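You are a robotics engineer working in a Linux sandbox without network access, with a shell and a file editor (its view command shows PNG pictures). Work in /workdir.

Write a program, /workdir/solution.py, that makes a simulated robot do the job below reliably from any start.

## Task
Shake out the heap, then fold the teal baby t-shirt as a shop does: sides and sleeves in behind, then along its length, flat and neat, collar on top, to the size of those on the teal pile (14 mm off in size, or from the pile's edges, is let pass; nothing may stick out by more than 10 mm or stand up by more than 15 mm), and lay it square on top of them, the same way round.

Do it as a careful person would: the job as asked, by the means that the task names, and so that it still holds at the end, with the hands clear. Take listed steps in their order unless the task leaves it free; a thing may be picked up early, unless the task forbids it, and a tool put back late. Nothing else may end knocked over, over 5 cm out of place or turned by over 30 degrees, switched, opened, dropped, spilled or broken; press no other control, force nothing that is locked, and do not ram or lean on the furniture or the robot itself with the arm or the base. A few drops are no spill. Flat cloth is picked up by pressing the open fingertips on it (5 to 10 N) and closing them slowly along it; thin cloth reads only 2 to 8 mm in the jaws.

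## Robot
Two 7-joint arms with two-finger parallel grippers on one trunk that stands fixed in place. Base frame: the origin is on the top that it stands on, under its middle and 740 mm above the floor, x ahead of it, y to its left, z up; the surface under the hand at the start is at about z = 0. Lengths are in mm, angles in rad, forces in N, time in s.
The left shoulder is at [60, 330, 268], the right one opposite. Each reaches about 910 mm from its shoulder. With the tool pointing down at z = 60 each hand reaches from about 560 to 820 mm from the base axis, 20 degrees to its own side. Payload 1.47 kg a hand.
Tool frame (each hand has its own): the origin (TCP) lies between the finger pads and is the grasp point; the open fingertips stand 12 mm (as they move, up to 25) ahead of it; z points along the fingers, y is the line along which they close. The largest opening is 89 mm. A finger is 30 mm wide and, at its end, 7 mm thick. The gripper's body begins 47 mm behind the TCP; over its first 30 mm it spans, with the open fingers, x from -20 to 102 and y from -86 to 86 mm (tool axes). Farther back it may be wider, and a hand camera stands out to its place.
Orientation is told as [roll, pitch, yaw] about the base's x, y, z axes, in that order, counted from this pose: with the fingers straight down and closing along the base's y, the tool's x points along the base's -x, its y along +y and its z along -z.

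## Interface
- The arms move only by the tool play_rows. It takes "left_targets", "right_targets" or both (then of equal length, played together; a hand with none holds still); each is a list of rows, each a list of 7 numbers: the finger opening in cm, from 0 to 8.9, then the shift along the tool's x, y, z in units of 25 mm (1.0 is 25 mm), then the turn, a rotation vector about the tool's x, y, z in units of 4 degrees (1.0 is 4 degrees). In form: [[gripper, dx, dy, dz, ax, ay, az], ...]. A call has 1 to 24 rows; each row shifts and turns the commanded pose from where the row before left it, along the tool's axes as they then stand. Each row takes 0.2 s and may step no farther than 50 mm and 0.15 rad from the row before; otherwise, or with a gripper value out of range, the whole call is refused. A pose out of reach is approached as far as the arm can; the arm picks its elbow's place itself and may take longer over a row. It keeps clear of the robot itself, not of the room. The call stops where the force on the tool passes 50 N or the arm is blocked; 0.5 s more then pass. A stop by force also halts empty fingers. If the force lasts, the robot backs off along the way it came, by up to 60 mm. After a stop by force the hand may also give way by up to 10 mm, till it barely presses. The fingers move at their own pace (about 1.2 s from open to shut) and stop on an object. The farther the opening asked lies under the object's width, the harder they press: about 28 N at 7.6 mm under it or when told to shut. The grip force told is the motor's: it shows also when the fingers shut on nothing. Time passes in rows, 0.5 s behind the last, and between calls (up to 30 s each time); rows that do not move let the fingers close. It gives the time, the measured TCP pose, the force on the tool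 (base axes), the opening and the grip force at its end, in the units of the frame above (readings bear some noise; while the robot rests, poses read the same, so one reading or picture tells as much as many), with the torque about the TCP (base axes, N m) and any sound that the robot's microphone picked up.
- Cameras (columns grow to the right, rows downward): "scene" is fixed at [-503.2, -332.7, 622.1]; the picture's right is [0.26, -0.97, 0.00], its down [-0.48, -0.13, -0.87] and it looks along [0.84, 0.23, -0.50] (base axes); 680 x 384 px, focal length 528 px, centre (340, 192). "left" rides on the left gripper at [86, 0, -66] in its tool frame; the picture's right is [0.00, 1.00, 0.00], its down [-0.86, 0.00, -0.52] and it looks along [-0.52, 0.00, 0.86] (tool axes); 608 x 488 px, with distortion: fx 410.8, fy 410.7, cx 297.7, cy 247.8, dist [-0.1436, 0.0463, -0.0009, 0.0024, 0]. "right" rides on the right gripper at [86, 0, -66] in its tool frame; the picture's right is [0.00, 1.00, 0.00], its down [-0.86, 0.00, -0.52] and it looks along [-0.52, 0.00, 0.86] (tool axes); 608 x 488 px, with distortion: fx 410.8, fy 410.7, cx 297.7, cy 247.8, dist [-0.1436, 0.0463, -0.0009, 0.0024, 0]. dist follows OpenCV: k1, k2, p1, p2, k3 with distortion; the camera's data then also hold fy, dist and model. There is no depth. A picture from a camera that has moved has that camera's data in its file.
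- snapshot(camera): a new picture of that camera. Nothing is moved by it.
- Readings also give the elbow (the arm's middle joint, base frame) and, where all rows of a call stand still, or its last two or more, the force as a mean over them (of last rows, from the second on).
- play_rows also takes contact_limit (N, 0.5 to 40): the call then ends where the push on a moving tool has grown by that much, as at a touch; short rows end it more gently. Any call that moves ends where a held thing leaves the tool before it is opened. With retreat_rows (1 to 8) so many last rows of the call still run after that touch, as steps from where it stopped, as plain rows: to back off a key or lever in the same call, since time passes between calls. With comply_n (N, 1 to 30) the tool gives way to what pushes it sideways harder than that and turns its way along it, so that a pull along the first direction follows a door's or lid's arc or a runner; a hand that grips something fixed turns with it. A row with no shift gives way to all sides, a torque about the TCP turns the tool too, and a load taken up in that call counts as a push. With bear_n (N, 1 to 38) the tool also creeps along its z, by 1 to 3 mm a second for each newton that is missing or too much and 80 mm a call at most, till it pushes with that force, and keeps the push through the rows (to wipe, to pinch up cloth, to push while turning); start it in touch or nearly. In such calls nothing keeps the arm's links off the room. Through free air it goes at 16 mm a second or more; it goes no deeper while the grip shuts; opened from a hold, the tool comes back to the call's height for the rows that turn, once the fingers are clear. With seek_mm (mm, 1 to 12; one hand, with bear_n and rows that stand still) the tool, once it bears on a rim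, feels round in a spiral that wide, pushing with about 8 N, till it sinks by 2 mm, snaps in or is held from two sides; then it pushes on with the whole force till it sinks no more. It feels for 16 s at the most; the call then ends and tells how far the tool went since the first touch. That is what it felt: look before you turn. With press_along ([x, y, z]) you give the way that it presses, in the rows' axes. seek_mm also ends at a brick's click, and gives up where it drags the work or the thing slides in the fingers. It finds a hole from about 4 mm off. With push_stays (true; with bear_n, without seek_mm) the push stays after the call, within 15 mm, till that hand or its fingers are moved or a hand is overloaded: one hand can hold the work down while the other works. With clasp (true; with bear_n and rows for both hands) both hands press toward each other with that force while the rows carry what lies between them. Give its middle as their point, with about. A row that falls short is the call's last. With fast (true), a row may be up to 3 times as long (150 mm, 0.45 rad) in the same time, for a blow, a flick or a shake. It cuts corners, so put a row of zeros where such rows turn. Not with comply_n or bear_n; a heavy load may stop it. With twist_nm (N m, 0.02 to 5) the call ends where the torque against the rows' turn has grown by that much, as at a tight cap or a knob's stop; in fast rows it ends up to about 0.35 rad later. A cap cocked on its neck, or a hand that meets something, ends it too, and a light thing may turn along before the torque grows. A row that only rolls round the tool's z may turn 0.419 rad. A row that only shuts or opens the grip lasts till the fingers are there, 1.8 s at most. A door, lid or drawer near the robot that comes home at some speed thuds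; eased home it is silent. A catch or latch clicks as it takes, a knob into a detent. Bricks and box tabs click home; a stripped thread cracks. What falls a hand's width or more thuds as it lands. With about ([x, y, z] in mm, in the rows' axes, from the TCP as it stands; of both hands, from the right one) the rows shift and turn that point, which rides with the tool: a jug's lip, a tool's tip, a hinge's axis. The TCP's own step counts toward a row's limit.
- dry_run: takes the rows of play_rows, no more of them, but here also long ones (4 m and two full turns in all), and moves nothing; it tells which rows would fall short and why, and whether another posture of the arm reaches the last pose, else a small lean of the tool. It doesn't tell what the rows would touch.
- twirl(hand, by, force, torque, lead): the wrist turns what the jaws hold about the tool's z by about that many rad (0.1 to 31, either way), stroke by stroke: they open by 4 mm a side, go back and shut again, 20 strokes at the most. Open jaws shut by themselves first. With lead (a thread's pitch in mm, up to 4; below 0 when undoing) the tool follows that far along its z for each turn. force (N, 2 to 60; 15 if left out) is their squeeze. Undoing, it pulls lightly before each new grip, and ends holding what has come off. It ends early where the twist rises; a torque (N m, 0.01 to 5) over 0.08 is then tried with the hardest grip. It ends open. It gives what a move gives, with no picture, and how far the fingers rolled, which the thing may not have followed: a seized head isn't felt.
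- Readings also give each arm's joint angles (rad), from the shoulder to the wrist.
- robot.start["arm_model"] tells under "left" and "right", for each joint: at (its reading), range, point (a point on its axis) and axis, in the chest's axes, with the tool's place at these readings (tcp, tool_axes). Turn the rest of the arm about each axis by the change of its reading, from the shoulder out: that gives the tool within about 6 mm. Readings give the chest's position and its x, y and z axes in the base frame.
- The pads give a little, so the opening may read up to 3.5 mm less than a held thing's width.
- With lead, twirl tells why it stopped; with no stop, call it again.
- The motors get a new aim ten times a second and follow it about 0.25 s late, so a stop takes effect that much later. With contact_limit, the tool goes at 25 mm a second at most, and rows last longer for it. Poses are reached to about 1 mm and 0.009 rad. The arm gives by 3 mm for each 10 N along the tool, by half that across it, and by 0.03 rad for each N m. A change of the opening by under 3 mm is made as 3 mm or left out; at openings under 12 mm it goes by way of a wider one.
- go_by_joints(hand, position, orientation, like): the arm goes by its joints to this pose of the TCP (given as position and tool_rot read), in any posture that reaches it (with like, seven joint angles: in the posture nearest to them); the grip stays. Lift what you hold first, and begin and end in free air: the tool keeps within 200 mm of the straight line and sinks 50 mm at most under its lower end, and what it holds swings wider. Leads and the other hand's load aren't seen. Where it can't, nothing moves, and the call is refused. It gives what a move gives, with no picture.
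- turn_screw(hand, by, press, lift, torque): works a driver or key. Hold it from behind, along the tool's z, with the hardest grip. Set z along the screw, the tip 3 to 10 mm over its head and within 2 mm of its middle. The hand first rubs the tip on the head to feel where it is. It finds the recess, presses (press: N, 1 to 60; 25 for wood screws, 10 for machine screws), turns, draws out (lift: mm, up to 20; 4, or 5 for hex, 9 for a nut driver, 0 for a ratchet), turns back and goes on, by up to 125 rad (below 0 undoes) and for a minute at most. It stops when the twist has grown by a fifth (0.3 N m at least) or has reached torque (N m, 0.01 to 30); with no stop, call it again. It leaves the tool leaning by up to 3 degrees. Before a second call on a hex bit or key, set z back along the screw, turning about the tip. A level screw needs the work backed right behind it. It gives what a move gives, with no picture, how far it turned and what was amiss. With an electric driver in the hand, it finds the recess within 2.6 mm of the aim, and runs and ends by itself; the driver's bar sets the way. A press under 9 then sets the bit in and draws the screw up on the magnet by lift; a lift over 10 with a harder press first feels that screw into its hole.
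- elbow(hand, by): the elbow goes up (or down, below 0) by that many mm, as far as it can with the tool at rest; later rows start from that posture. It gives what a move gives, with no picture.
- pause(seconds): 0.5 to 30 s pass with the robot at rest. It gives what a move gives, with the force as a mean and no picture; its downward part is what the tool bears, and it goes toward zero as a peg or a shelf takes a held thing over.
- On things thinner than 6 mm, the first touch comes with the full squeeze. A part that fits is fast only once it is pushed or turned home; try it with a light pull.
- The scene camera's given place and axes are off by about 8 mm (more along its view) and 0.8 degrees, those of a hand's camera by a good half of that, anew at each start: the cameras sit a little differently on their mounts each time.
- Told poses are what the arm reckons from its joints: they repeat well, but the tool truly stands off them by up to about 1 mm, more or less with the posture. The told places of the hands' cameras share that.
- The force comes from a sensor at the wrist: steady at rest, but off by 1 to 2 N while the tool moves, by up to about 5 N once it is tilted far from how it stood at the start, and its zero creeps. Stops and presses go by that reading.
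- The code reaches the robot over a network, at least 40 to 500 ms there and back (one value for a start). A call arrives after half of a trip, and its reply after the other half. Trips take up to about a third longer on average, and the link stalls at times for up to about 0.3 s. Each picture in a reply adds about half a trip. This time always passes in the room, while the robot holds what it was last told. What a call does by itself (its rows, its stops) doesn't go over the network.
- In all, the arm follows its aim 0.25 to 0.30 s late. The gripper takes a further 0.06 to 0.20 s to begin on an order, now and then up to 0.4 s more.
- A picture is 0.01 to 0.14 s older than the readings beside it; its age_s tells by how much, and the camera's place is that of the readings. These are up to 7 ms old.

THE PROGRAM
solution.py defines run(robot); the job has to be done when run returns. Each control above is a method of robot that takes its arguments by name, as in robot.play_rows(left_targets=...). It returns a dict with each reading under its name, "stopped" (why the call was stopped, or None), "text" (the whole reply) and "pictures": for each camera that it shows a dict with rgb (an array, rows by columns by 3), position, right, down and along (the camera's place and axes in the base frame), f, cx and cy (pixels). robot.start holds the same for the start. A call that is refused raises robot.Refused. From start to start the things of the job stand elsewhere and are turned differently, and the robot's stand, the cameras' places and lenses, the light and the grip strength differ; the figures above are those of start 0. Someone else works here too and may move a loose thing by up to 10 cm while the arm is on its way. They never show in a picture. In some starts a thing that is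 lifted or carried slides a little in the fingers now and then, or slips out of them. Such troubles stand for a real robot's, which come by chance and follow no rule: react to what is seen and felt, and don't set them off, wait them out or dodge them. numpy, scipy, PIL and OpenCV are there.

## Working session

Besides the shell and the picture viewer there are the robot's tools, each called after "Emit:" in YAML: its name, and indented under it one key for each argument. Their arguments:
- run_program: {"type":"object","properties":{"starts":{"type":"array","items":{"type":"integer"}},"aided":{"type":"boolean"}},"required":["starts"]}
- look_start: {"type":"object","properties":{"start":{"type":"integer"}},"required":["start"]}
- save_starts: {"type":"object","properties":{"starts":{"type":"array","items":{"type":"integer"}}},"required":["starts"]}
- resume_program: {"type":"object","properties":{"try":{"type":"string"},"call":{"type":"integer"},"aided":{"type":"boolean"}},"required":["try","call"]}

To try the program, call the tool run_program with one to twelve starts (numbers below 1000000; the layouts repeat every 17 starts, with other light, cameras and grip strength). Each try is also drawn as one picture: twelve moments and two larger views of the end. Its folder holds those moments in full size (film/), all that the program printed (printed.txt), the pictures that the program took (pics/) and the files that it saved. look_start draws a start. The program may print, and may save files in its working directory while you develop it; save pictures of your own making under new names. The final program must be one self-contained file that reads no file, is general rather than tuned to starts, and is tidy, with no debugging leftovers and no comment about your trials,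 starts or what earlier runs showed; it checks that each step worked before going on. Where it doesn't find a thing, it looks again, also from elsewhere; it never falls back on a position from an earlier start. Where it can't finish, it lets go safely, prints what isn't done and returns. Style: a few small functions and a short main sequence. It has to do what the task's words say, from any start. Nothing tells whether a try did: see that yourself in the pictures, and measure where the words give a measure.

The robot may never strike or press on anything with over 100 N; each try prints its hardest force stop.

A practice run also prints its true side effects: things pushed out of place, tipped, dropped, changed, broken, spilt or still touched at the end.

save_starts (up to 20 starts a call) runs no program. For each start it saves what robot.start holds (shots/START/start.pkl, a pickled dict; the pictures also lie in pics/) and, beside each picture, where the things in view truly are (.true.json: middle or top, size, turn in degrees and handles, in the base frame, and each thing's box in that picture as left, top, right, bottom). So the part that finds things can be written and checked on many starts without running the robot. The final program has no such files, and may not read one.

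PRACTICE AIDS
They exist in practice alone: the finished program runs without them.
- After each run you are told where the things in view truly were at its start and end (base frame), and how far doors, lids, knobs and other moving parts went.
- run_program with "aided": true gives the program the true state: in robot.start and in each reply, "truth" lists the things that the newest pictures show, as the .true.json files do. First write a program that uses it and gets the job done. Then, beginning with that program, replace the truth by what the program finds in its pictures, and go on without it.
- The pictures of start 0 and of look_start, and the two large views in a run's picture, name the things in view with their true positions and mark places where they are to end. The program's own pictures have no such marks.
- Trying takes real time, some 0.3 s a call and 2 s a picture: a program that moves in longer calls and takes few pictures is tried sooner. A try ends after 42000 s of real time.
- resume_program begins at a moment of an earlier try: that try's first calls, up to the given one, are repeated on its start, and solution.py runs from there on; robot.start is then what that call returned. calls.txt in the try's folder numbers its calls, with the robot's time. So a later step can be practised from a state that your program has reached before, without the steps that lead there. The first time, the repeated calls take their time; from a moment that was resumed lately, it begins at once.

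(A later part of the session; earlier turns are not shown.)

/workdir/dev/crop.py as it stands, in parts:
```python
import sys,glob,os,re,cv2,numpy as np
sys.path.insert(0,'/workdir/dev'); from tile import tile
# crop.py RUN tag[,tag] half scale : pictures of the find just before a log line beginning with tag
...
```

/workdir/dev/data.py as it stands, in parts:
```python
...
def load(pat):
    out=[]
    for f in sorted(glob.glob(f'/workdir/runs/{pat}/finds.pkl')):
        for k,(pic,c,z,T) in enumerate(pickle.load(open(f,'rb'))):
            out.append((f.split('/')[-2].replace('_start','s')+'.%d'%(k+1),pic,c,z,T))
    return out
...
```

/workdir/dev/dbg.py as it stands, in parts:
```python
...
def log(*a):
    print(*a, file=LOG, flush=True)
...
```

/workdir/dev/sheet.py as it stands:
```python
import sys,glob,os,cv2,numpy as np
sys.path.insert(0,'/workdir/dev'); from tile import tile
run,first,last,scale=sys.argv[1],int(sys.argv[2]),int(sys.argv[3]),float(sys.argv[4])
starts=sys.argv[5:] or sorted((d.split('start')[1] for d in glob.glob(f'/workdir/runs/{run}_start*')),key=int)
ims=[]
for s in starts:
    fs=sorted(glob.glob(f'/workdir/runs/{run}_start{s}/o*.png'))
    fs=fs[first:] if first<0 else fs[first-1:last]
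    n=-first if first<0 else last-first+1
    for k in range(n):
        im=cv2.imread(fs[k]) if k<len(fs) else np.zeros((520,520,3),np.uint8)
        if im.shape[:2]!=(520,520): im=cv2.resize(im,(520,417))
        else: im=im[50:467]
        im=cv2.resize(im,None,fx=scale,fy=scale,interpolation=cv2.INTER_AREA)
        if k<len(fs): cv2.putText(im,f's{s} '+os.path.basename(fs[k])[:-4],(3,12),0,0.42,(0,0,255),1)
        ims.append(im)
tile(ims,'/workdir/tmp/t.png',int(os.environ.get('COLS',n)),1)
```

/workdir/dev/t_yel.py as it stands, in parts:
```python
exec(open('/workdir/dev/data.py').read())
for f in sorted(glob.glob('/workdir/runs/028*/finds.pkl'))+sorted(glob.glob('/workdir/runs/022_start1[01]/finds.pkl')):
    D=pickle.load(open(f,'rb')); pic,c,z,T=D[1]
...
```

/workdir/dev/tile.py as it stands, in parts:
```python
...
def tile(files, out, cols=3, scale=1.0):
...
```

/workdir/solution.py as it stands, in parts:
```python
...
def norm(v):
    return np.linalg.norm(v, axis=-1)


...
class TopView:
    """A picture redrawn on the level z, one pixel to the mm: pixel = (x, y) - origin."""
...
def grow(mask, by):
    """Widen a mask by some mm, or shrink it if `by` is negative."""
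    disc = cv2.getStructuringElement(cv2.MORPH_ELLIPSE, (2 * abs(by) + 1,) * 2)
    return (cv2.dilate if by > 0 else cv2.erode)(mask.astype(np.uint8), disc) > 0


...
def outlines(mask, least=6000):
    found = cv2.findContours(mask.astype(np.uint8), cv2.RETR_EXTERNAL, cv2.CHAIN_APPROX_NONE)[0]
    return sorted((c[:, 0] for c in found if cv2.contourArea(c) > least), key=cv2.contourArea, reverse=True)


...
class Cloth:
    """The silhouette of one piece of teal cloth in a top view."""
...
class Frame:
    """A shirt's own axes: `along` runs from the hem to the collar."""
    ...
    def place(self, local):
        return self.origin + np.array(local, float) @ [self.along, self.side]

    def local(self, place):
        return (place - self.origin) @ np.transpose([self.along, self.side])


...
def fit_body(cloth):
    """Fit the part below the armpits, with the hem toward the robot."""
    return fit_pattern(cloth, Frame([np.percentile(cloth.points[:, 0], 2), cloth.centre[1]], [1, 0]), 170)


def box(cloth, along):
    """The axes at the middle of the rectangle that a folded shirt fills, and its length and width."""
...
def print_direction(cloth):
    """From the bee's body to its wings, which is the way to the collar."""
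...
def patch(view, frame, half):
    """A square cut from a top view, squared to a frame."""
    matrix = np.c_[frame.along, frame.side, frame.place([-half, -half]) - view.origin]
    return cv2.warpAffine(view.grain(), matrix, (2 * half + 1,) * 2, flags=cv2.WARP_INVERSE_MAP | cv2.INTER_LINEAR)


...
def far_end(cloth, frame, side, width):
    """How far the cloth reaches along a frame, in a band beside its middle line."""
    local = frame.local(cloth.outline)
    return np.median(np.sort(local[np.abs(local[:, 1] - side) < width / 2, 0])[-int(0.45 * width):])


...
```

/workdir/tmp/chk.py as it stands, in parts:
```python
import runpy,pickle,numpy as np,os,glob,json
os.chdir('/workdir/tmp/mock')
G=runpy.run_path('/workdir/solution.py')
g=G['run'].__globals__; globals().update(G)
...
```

View /workdir/tmp/t.png

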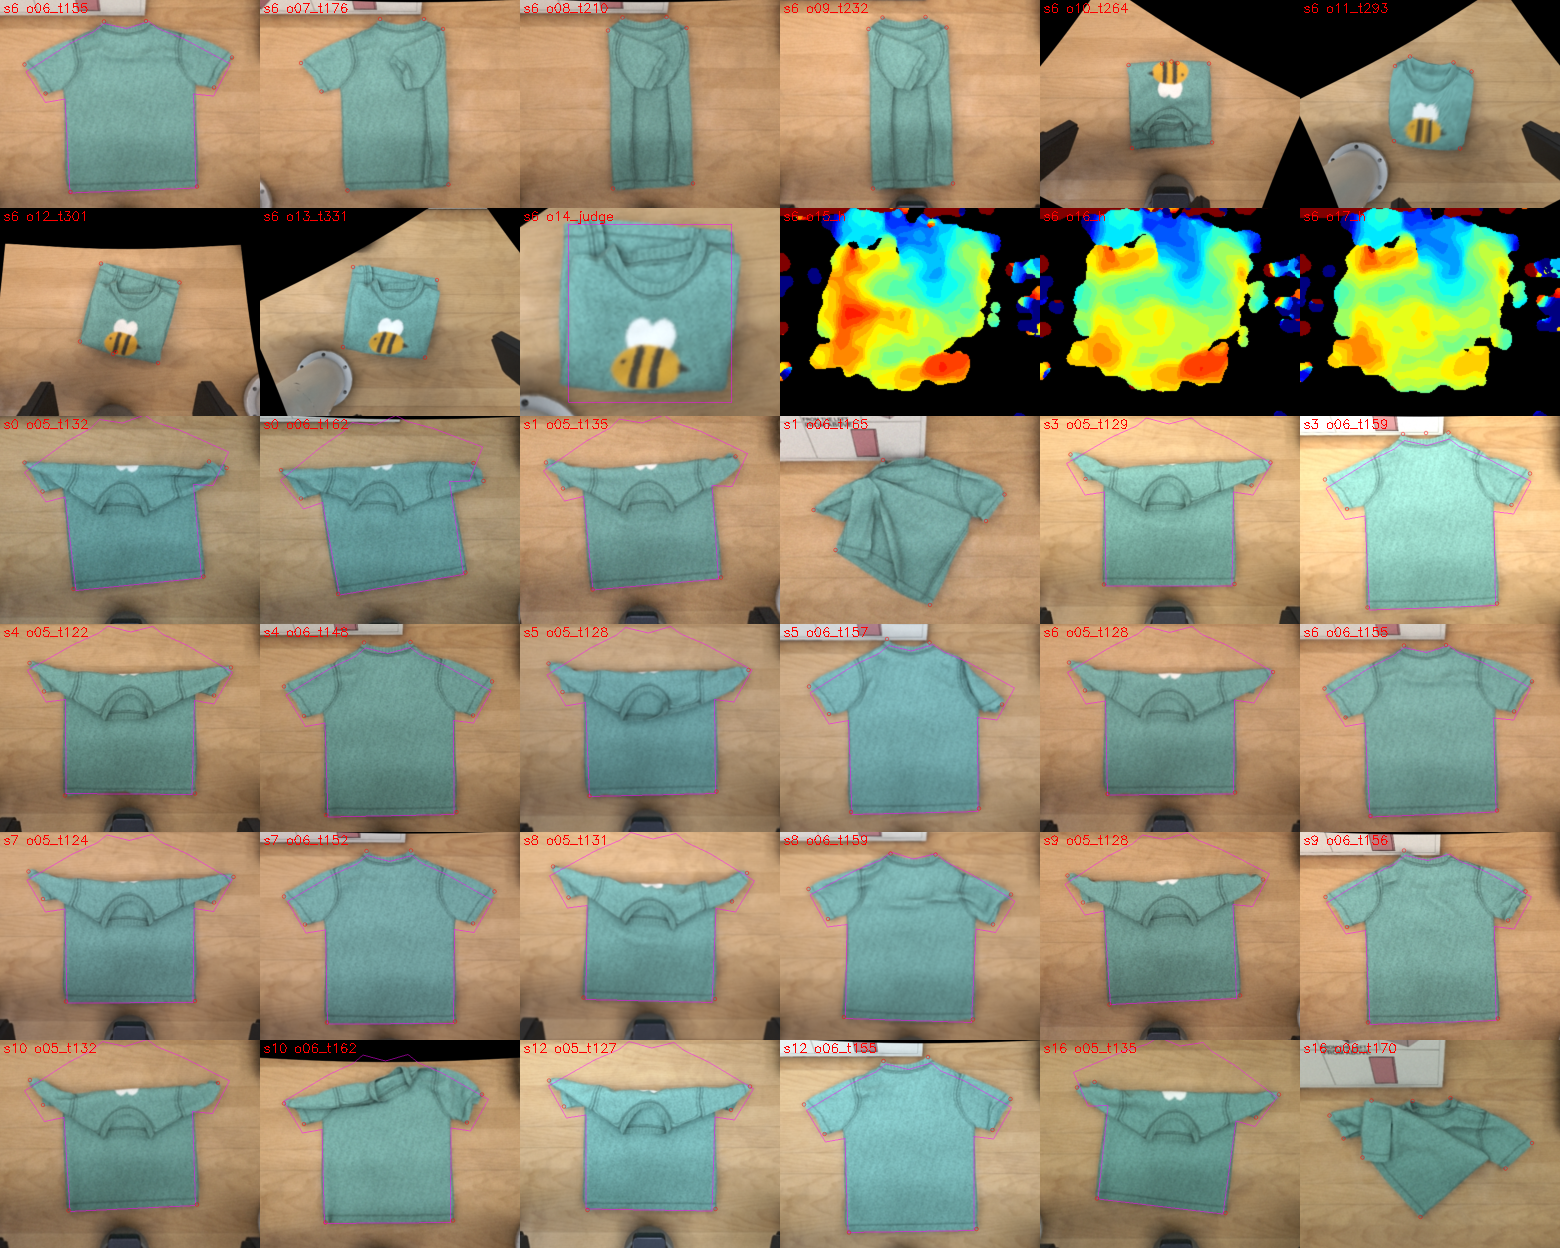

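```bash
cd /workdir; cat > dev/collar.py <<'E'
import sys,glob,re
for run in sys.argv[1:]:
  for d in sorted(glob.glob(f'/workdir/runs/{run}_start*'),key=lambda d:int(d.split('start')[1])):
    L=open(d+'/log.txt').read().split('\n')
    for i,l in enumerate(L):
        if l.startswith('WAY collar'):
            ws=[];res=''
            for m in L[i+1:]:
                if m.startswith('sleeves'): res=m; break
                if m.startswith('  mv t'):
                    g=re.findall(r'([lr]) cmd\[(-?\d+), (-?\d+), (-?\d+),[^\]]*, (\d+)\] got\[-?\d+, -?\d+, (\d+)\] yaw\S+ w([\d.]+) F\[(-?\d+), (-?\d+), (-?\d+)',m)
                    g=[x for x in g if x[4]=='0']
                    if g: ws.append(' '.join(f'{x[0]}{x[6]}/{x[9]}N' for x in g))
            print(d[-11:].split('_')[-1],re.search(r"'shoulder': (\d+)",L[0]).group(1) if 'shoulder' in L[0] else '',' | '.join(ws),'=>',res[8:42])
E
python3 dev/collar.py 032 033; grep SETBACK runs/033_start{3,7}/log.txt | cut -c1-1300 | sed 's/left_ft_force.*left_joint/ lj/'
```

```text
start0 68 l3.9/3N r4.8/1N | l3.7/2N r3.9/1N => [198. 206.] 5 7 320 hem [106.  12.
start1 76 l5.1/1N r2.4/1N | l5.1/1N r1.9/2N => [202. 210.] 6 7 338 hem [ 92. -13.
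start3 68 l0.0/1N r2.0/0N | l0.3/2N | l4.8/4N | l2.5/2N r2.0/0N => [198. 194.] 5 16 313 hem [101.  12
start4 76 l4.8/2N r1.9/1N | l2.9/2N r1.9/1N => [196. 203.] 5 9 344 hem [114. -18.
start5 68 l4.0/2N r4.7/2N | l3.6/3N r4.7/2N => [186. 201.] 5 15 319 hem [113. -18
start6 76 l4.0/2N r2.4/1N | l3.6/2N r2.0/0N => [197. 193.] 5 8 329 hem [115.  -3.
start7 68 l5.7/2N r4.0/2N | l4.0/6N r3.6/2N => [193. 133.] 34 46 0 hem [265. 122.
start7 68 l0.0/0N r4.4/1N | l2.3/1N | l2.3/2N r4.4/2N => 
start8 76 l2.0/2N r4.4/3N | l1.6/2N r4.0/2N => [200. 208.] 4 6 338 hem [ 94. -10.
start9 68 l2.1/2N r2.3/2N | l2.1/1N r2.3/1N => [205. 201.] 5 10 325 hem [95. 16.]
start10 76 l4.9/1N r2.7/1N | l4.9/1N r2.3/1N => [189. 207.] 5 6 329 hem [ 97. -21.
start11 68 l3.2/1N r2.1/2N | l3.2/1N r2.1/1N => [190. 191.] 5 17 318 hem [103.   1
start12 76 l2.4/1N r2.0/2N | l2.4/2N r2.0/2N => [205. 208.] 6 7 335 hem [111.   6.
start0 78 l4.8/2N r0.0/0N | r0.0/0N | r0.7/2N => [196. 201.] 7 64 242 hem [116. -35
start1 90 l4.8/0N r1.9/3N | l4.8/5N r1.6/3N => [153. 170.] 27 47 0 hem [210.  72.
start3 78 l2.0/0N r3.1/1N | l2.0/2N r2.8/1N => [204. 206.] 6 8 349 hem [97. -8.] 
start4 90 l2.6/2N r1.9/2N | l2.6/1N r1.9/1N => [207. 209.] 5 7 341 hem [79. -5.] 
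start5 78 l5.0/1N r2.2/1N | l4.7/1N r2.2/1N => [182. 206.] 5 8 338 hem [96. -6.] 
start6 90 l4.8/1N r2.0/0N | l4.8/1N r2.0/0N => [209. 207.] 6 7 333 hem [91. -8.] 
start7 78 l3.1/1N r2.1/1N | l2.7/0N r2.1/1N => [209. 212.] 5 7 339 hem [78. -1.] 
start8 90 l3.2/1N r1.6/3N | l2.0/2N r0.8/2N => [197. 208.] 5 5 328 hem [81.  5.] 
start9 78 l4.0/2N r4.8/2N | l4.0/1N r4.8/3N => [193. 207.] 6 7 341 hem [107. -17.
start10 90 l0.0/0N r1.9/1N | l3.0/0N | l0.0/0N r1.9/0N => [192. 204.] 6 32 301 hem [102. -13
start12 78 l2.4/1N r2.4/1N | l2.4/2N r2.0/1N => [203. 210.] 6 8 338 hem [92. -8.] 
start16 90 l0.0/0N r2.3/1N | l0.0/0N | l4.4/1N | l4.8/5N r2.1/1N => [148. 140.] 32 74 0 hem [256. -78.
start16 90 l6.0/2N r0.0/2N | r1.6/4N | l6.0/3N r1.6/2N => 
runs/033_start3/log.txt:  SETBACK the right hand fell short by 18 mm | time_s: 253.3 left_position: [153.9, 58.7, 42.8] left_tool_rot: [0.349, -0.002, -1.506]  lj angles: [0.368, -0.431, 1.23, 2.932, 0.154, 0.384, 3.058] left_elbow: [-57.0, 321.9, 541.0] right_position: [173.0, -68.7, 57.3] right_tool_rot: [-0.349, -0.002, 1.635] right_ft_force: [-0.3, 0.8, 0.5] right_wrist_torque: [0.0, -0.03, -0.01] right_gripper_width: 3.6 right_finger_force: 7.8 right_joint angles: [0.559, -0.45, 0.934, 2.997, 0.042, 0.358, 2.92] right_elbow: [-47.0, -347.1, 545.1] right hand out of reach, approached as far as the arm can: row 5 (row 5: the arm would meet the robot's body; short by 18.0 mm and 0.0 rad) left joints allow a turn about the tool's z of: [6.283, 0.0] right joints allow a turn about the tool's z of: [0.0, -6.283] chest position: [0.2,  [0.368, -0.431, 1.23, 2.932, 0.154, 0.384, 3.058] [0.559, -0.45, 0.934, 2.997, 0.042, 0.358, 2.92]
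runs/033_start7/log.txt:  SETBACK the left hand fell short by 35 mm | time_s: 225.6 left_position: [159.4, 60.8, 70.4] left_tool_rot: [0.347, -0.087, -1.522]  lj angles: [0.67, -0.52, 0.897, 3.002, 0.134, 0.396, 3.03] left_elbow: [-57.0, 370.9, 539.1] left hand out of reach, approached as far as the arm can: row 4 (row 4: the arm would meet the robot's body; short by 9.0 mm and 0.0 rad) right_position: [166.0, -48.3, 69.8] right_tool_rot: [-0.354, -0.087, 1.647] right_ft_force: [0.1, 0.2, 0.2] right_wrist_torque: [-0.03, 0.0, 0.0] right_gripper_width: 2.7 right_finger_force: 7.3 right_joint angles: [0.611, -0.48, 0.92, 2.995, 0.129, 0.312, 2.889] right_elbow: [-52.1, -357.0, 543.0] right hand out of reach, approached as far as the arm can: row 4 (row 4: the arm would meet the robot's body; short by 8.0 mm and 0.0 rad) left joints al [0.67, -0.52, 0.897, 3.002, 0.134, 0.396, 3.03] [0.611, -0.48, 0.92, 2.995, 0.129, 0.312, 2.889]
```

```bash
cd /workdir; COLS=5 python3 dev/sheet.py 033 6 10 0.55 1 16; cp tmp/t.png tmp/a.png; COLS=5 python3 dev/sheet.py 032 6 10 0.55 7; python3 -c "
import cv2,numpy as np
cv2.imwrite('tmp/t.png',np.vstack([cv2.imread('tmp/a.png'),cv2.imread('tmp/t.png')]))"; for r in 033_start1 033_start16 032_start7; do echo == $r; grep -E "^(WAY|find|  assign|   truth)" runs/$r/log.txt | awk '/^find 5/{p=1} p' | cut -c1-130; done
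```

```text
== 033_start1
find 5 [218. -16.] 68229 whole  hem None misfit 6.6
WAY collar
  assign least 17 {'left': [246.0, 76.0, 6.0, 275.0], 'right': [261.0, -104.0, 6.0, 95.0]}
   truth [[161, -23, 5], [259, 136, 10], [344, 183, 22], [375, -184, 9]] [442, 9, 17] 0.68 top 43.0 corners [[151, -39, 2], [368, 
   truth [[161, -23, 5], [259, 136, 10], [344, 183, 22], [375, -184, 9]] [442, 9, 17] 0.68 top 43.0 corners [[151, -39, 2], [368, 
find 6 [320.  -1.] 65230 whole  hem None misfit 27.2
  assign least 24 {'right': [167.0, -36.0, 0.0, 200.0]}
WAY tip
   truth [[266, 186, 9], [260, 44, 7], [306, -135, 1], [234, 31, 2]] [208, -121, 2] 0.4 top 38.0 corners [[192, -177, 25], [314, -
find 7 [256. -17.] 37957 whole  hem None misfit 36.2
  assign least 15 {'right': [199.0, -174.0, 1.0, 260.0], 'left': [260.0, 189.0, 0.0, 80.0]}
WAY tips
   truth [[343, 186, 2], [168, 58, 2], [214, -177, 6], [137, 15, 8]] [269, -153, 10] 0.54 top 26.0 corners [[164, 59, 10], [206, -
find 8 [263. -13.] 51659 whole  hem None misfit 32.9
  assign least 14 {'left': [147.0, 21.0, 0.0, 133.0], 'right': [332.0, -178.0, 0.0, 313.0]}
WAY tips
== 033_start16
find 5 [224.  13.] 66548 whole  hem None misfit 5.8
WAY collar
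  assign least 14 {'left': [239.0, 106.0, 6.0, 263.0], 'right': [251.0, -77.0, 6.0, 83.0]}
   truth [[181, 12, 8], [300, 128, 9], [388, 187, 18], [337, -205, 4]] [397, -9, 6] 0.55 top 37.0 corners [[181, 12, 8], [330, -21
   truth [[181, 12, 8], [300, 128, 9], [388, 187, 18], [337, -205, 4]] [397, -9, 6] 0.55 top 37.0 corners [[181, 12, 8], [330, -21
find 6 [325.  -4.] 51788 whole  hem None misfit 32.0
  assign least 19 {'left': [380.0, 182.0, 0.0, 73.0]}
WAY tip
   truth [[188, -118, 1], [249, -16, 1], [260, 194, 11], [295, -194, 22]] [279, -8, 28] 0.44 top 53.0 corners [[168, -161, 15], [3
find 7 [254. -29.] 41990 whole  hem None misfit 35.7
  assign least 27 {'right': [297.0, -188.0, 0.0, 277.0], 'left': [252.0, 189.0, 0.0, 97.0]}
WAY tips
   truth [[91, -149, 2], [82, 111, 7], [338, 192, 5], [350, -195, 17]] [329, -12, 4] 0.78 top 37.0 corners [[82, 111, 7], [91, -14
find 8 [223.  -7.] 75638 whole  hem None misfit 6.7
WAY collar
  assign least 19 {'left': [303.0, 82.0, 6.0, 272.0], 'right': [278.0, -99.0, 6.0, 92.0]}
== 032_start7
find 5 [202.  -1.] 70490 whole  hem None misfit 6.5
WAY collar
  assign least 10 {'left': [246.0, 67.0, 6.0, 270.0], 'right': [244.0, -69.0, 6.0, 90.0]}
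   truth [[148, -10, 4], [228, 91, 7], [368, 188, 4], [366, -194, 9]] [439, -3, 7] 0.71 top 38.0 corners [[130, -38, 3], [359, -20
   truth [[148, -10, 4], [228, 91, 7], [368, 188, 4], [366, -194, 9]] [439, -3, 7] 0.71 top 38.0 corners [[130, -38, 3], [359, -20
find 6 [312.  -2.] 68987 whole  hem None misfit 33.6
  assign least 32 {'left': [360.0, 177.0, 0.0, 94.0]}
WAY tip
   truth [[265, -122, 2], [274, -42, 3], [254, 194, 9], [282, -201, 4]] [326, -6, 3] 0.43 top 38.0 corners [[169, -147, 18], [276,
find 7 [252. -28.] 39995 whole  hem None misfit 31.6
  assign least 24 {'right': [269.0, -195.0, 0.0, 273.0], 'left': [250.0, 189.0, 0.0, 93.0]}
WAY tips
   truth [[76, -134, 7], [83, 128, 6], [342, 189, 5], [335, -199, 3]] [305, -3, 3] 0.74 top 42.0 corners [[83, 128, 6], [76, -134,
find 8 [207.  -5.] 71383 whole  hem None misfit 6.0
WAY collar
  assign least 10 {'left': [250.0, 63.0, 6.0, 269.0], 'right': [257.0, -73.0, 6.0, 89.0]}
```

View /workdir/tmp/t.png

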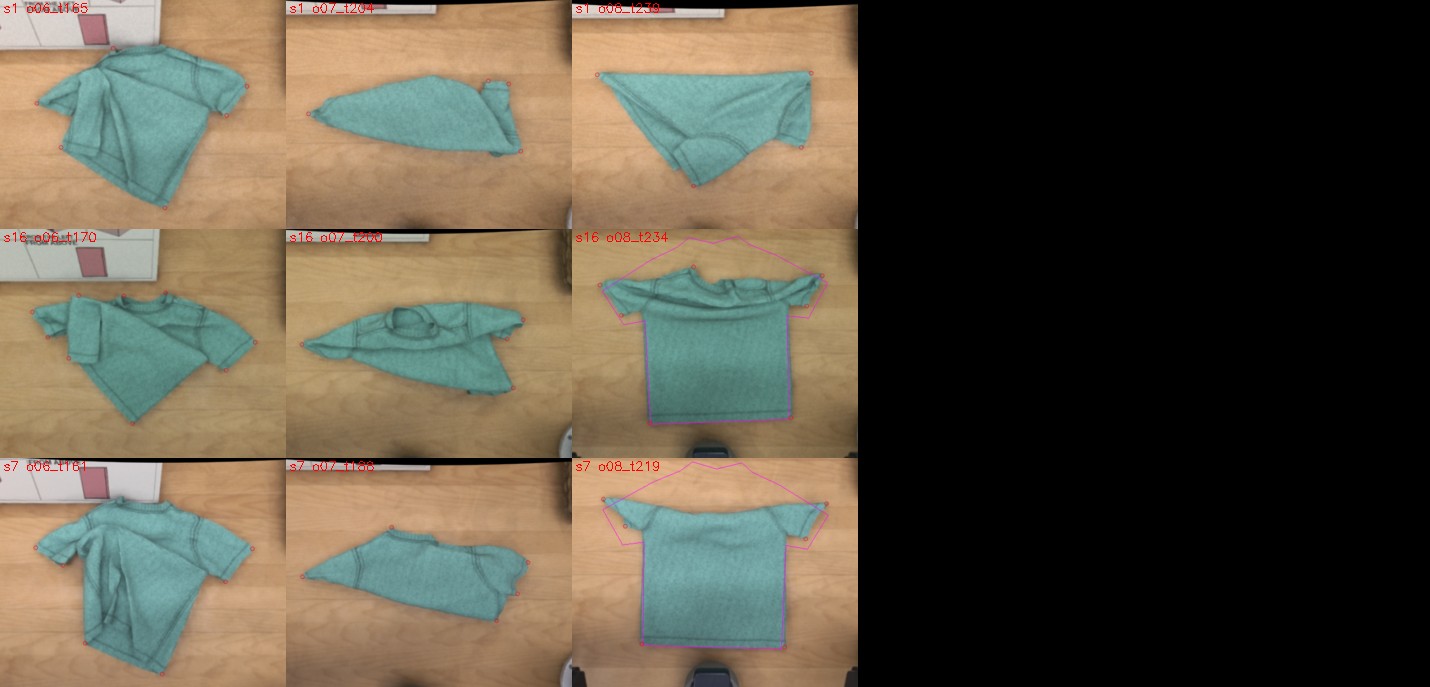

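```bash
cd /workdir; cat > dev/t_flap.py <<'E'
import runpy,pickle,glob,os,numpy as np
os.chdir('/workdir/tmp/mock')
globals().update(runpy.run_path('/workdir/solution.py'))
out=[]
for d in sorted(glob.glob('/workdir/runs/0[23]*_start*')):
    if int(os.path.basename(d)[:3])<28 or not os.path.exists(d+'/finds.pkl'): continue
    for k,(pic,c,z,T) in enumerate(pickle.load(open(d+'/finds.pkl','rb'))[:9]):
        if z>3 or abs(c[1])>200: continue
        v=TopView(pic,c,z,(330,400)); o=outlines(grow(grow(v.teal,2),-2))
        cl=min((Cloth(v,x) for x in o),key=lambda x:norm(x.centre-c))
        if cl.area<55000 or cl.face_up: continue
        b,m=fit_body(cl)
        if m>=12: continue
        L=far_end(cl,b,0,100)
        if not 215<L<275: continue
        mid=Frame(b.place([2*L-312,0]),b.along)
        p=patch(v,mid,25); q=patch(v,Frame(b.place([80,0]),b.along),25)
        f=lambda a: cv2.GaussianBlur(a,(0,0),1).std()
        out.append((round(f(p)/f(q),1),round(float(f(p)),3),os.path.basename(d)[:3]+'s'+d.split('start')[1],k+1,round(L),'neck',b.local(np.array(T['neck'][:2])).round()[0] if T else None,T['neck'][2] if T else None))
for o in sorted(out): print(*o)
E
python3 dev/t_flap.py | awk '{printf "%s | ", $0} NR%3==0{print ""}'
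```

```text
1.3 0.018 032s7 8 244 neck 232.0 3.0 | 1.4 0.035 028s0 8 225 neck 120.0 7.0 | 2.0 0.033 032s0 6 244 neck 158.0 6.0 | 
2.1 0.031 031s7 5 234 neck 157.0 6.0 | 2.2 0.032 032s10 5 243 neck 158.0 6.0 | 2.2 0.034 030s1 5 242 neck 158.0 6.0 | 
2.2 0.035 033s9 5 244 neck 157.0 6.0 | 2.3 0.033 031s1 5 244 neck 164.0 6.0 | 2.3 0.035 030s0 5 245 neck 156.0 6.0 | 
2.3 0.039 030s4 5 243 neck 157.0 6.0 | 2.4 0.031 032s5 5 238 neck 154.0 6.0 | 2.4 0.034 033s1 5 239 neck 152.0 6.0 | 
2.4 0.034 033s6 5 241 neck 152.0 7.0 | 2.4 0.035 030s6 5 245 neck 165.0 6.0 | 2.4 0.035 033s10 5 239 neck 145.0 6.0 | 
2.4 0.037 030s9 5 247 neck 165.0 6.0 | 2.4 0.037 031s11 5 240 neck 143.0 8.0 | 2.5 0.032 033s8 5 235 neck 155.0 6.0 | 
2.5 0.034 030s10 5 241 neck 156.0 6.0 | 2.5 0.035 032s1 5 241 neck 152.0 6.0 | 2.5 0.036 031s10 5 243 neck 160.0 6.0 | 
2.5 0.036 032s7 5 243 neck 156.0 6.0 | 2.5 0.037 030s3 5 241 neck 148.0 9.0 | 2.5 0.038 030s11 5 245 neck 158.0 6.0 | 
2.5 0.039 031s4 5 240 neck 149.0 8.0 | 2.5 0.04 033s4 5 240 neck 152.0 7.0 | 2.5 0.041 032s4 5 240 neck 149.0 6.0 | 
2.6 0.033 031s5 5 243 neck 157.0 6.0 | 2.6 0.035 030s8 5 247 neck 166.0 6.0 | 2.6 0.036 031s1 6 253 neck 173.0 6.0 | 
2.6 0.036 032s12 5 231 neck 144.0 6.0 | 2.6 0.036 033s7 5 242 neck 157.0 6.0 | 2.6 0.037 032s3 5 237 neck 149.0 7.0 | 
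2.6 0.037 033s3 5 243 neck 151.0 9.0 | 2.6 0.038 030s7 5 239 neck 159.0 6.0 | 2.6 0.038 032s6 5 238 neck 145.0 10.0 | 
2.7 0.034 030s5 5 247 neck 156.0 6.0 | 2.7 0.036 033s12 5 239 neck 152.0 7.0 | 2.7 0.038 033s16 5 233 neck 135.0 6.0 | 
2.7 0.039 031s3 5 243 neck 151.0 9.0 | 2.7 0.039 031s6 5 243 neck 159.0 6.0 | 2.7 0.043 032s9 5 239 neck 147.0 7.0 | 
2.8 0.043 031s0 5 231 neck 133.0 6.0 | 2.9 0.036 028s9 9 237 neck 145.0 6.0 | 2.9 0.04 029s0 5 237 neck 150.0 8.0 | 
2.9 0.045 032s11 5 231 neck 136.0 8.0 | 2.9 0.045 033s0 5 240 neck 146.0 6.0 | 3.0 0.035 029s6 5 244 neck 162.0 8.0 | 
3.0 0.036 028s12 7 244 neck 160.0 6.0 | 3.0 0.037 032s8 5 240 neck 153.0 9.0 | 3.1 0.043 031s12 5 235 neck 143.0 7.0 | 
3.2 0.033 028s8 7 247 neck 168.0 7.0 | 3.2 0.045 033s0 6 242 neck 157.0 6.0 | 3.4 0.047 030s12 5 242 neck 145.0 14.0 | 
3.4 0.056 031s9 5 237 neck 142.0 13.0 | 3.6 0.045 033s5 5 246 neck 151.0 17.0 | 3.9 0.054 031s12 6 241 neck 147.0 6.0 | 
6.5 0.098 033s16 8 259 neck 246.0 4.0 | 
```

```bash
cd /workdir; cat > dev/t_neck.py <<'E'
import runpy,pickle,glob,os,sys,re,numpy as np,cv2
sys.path.insert(0,'/workdir/dev'); from tile import tile
os.chdir('/workdir/tmp/mock')
globals().update(runpy.run_path('/workdir/solution.py'))
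out=[]
for d in sorted(glob.glob('/workdir/runs/03*_start*')):
    if int(os.path.basename(d)[:3])<31 or not os.path.exists(d+'/finds.pkl'): continue
    S=[s for s in pickle.load(open(d+'/finds.pkl','rb')) if s[2]==12 and abs(s[1][1])<150]
    for pic,c,z,T in S[1:2]:
        v=TopView(pic,c,z,(200,200)); cl=min((Cloth(v,x) for x in outlines(grow(grow(v.teal,2),-2))),key=lambda x:norm(x.centre-c))
        f,size=box(cl,print_direction(cl))
        v=TopView(pic,c,20,(200,200))
        bee=f.local(cl.yellow.mean(0))
        g=Frame(f.place(bee),f.along)
        m=np.c_[-g.side,-g.along,g.place([150,100])-v.origin]
        W=lambda a: cv2.warpAffine(a,m,(200,210),flags=cv2.WARP_INVERSE_MAP|cv2.INTER_LINEAR)
        light=W(v.light); ref=np.median(light[90:110,40:160])
        zone=light[150-112:150-70,35:165]/ref
        feat=(np.percentile(zone,3).round(2),(zone<0.62).mean().round(3))
        im=W(v.rgb[...,::-1].copy()); cv2.rectangle(im,(35,38),(165,80),(255,0,255),1)
        cv2.putText(im,os.path.basename(d)[1:3]+'s'+d.split('start')[1]+' %.2f %.3f'%feat,(2,12),0,0.42,(0,0,255),1)
        cv2.putText(im,'%d %d bee %d %d top %d'%(*size,size[0]/2-bee[0],bee[1],T['top_z']),(2,205),0,0.42,(0,0,255),1)
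        out.append((feat[0],im))
tile([o[1] for o in sorted(out,key=lambda o:o[0])],'/workdir/tmp/t.png',7,1.1)
E
python3 dev/t_neck.py
```

```text
(no output)
```

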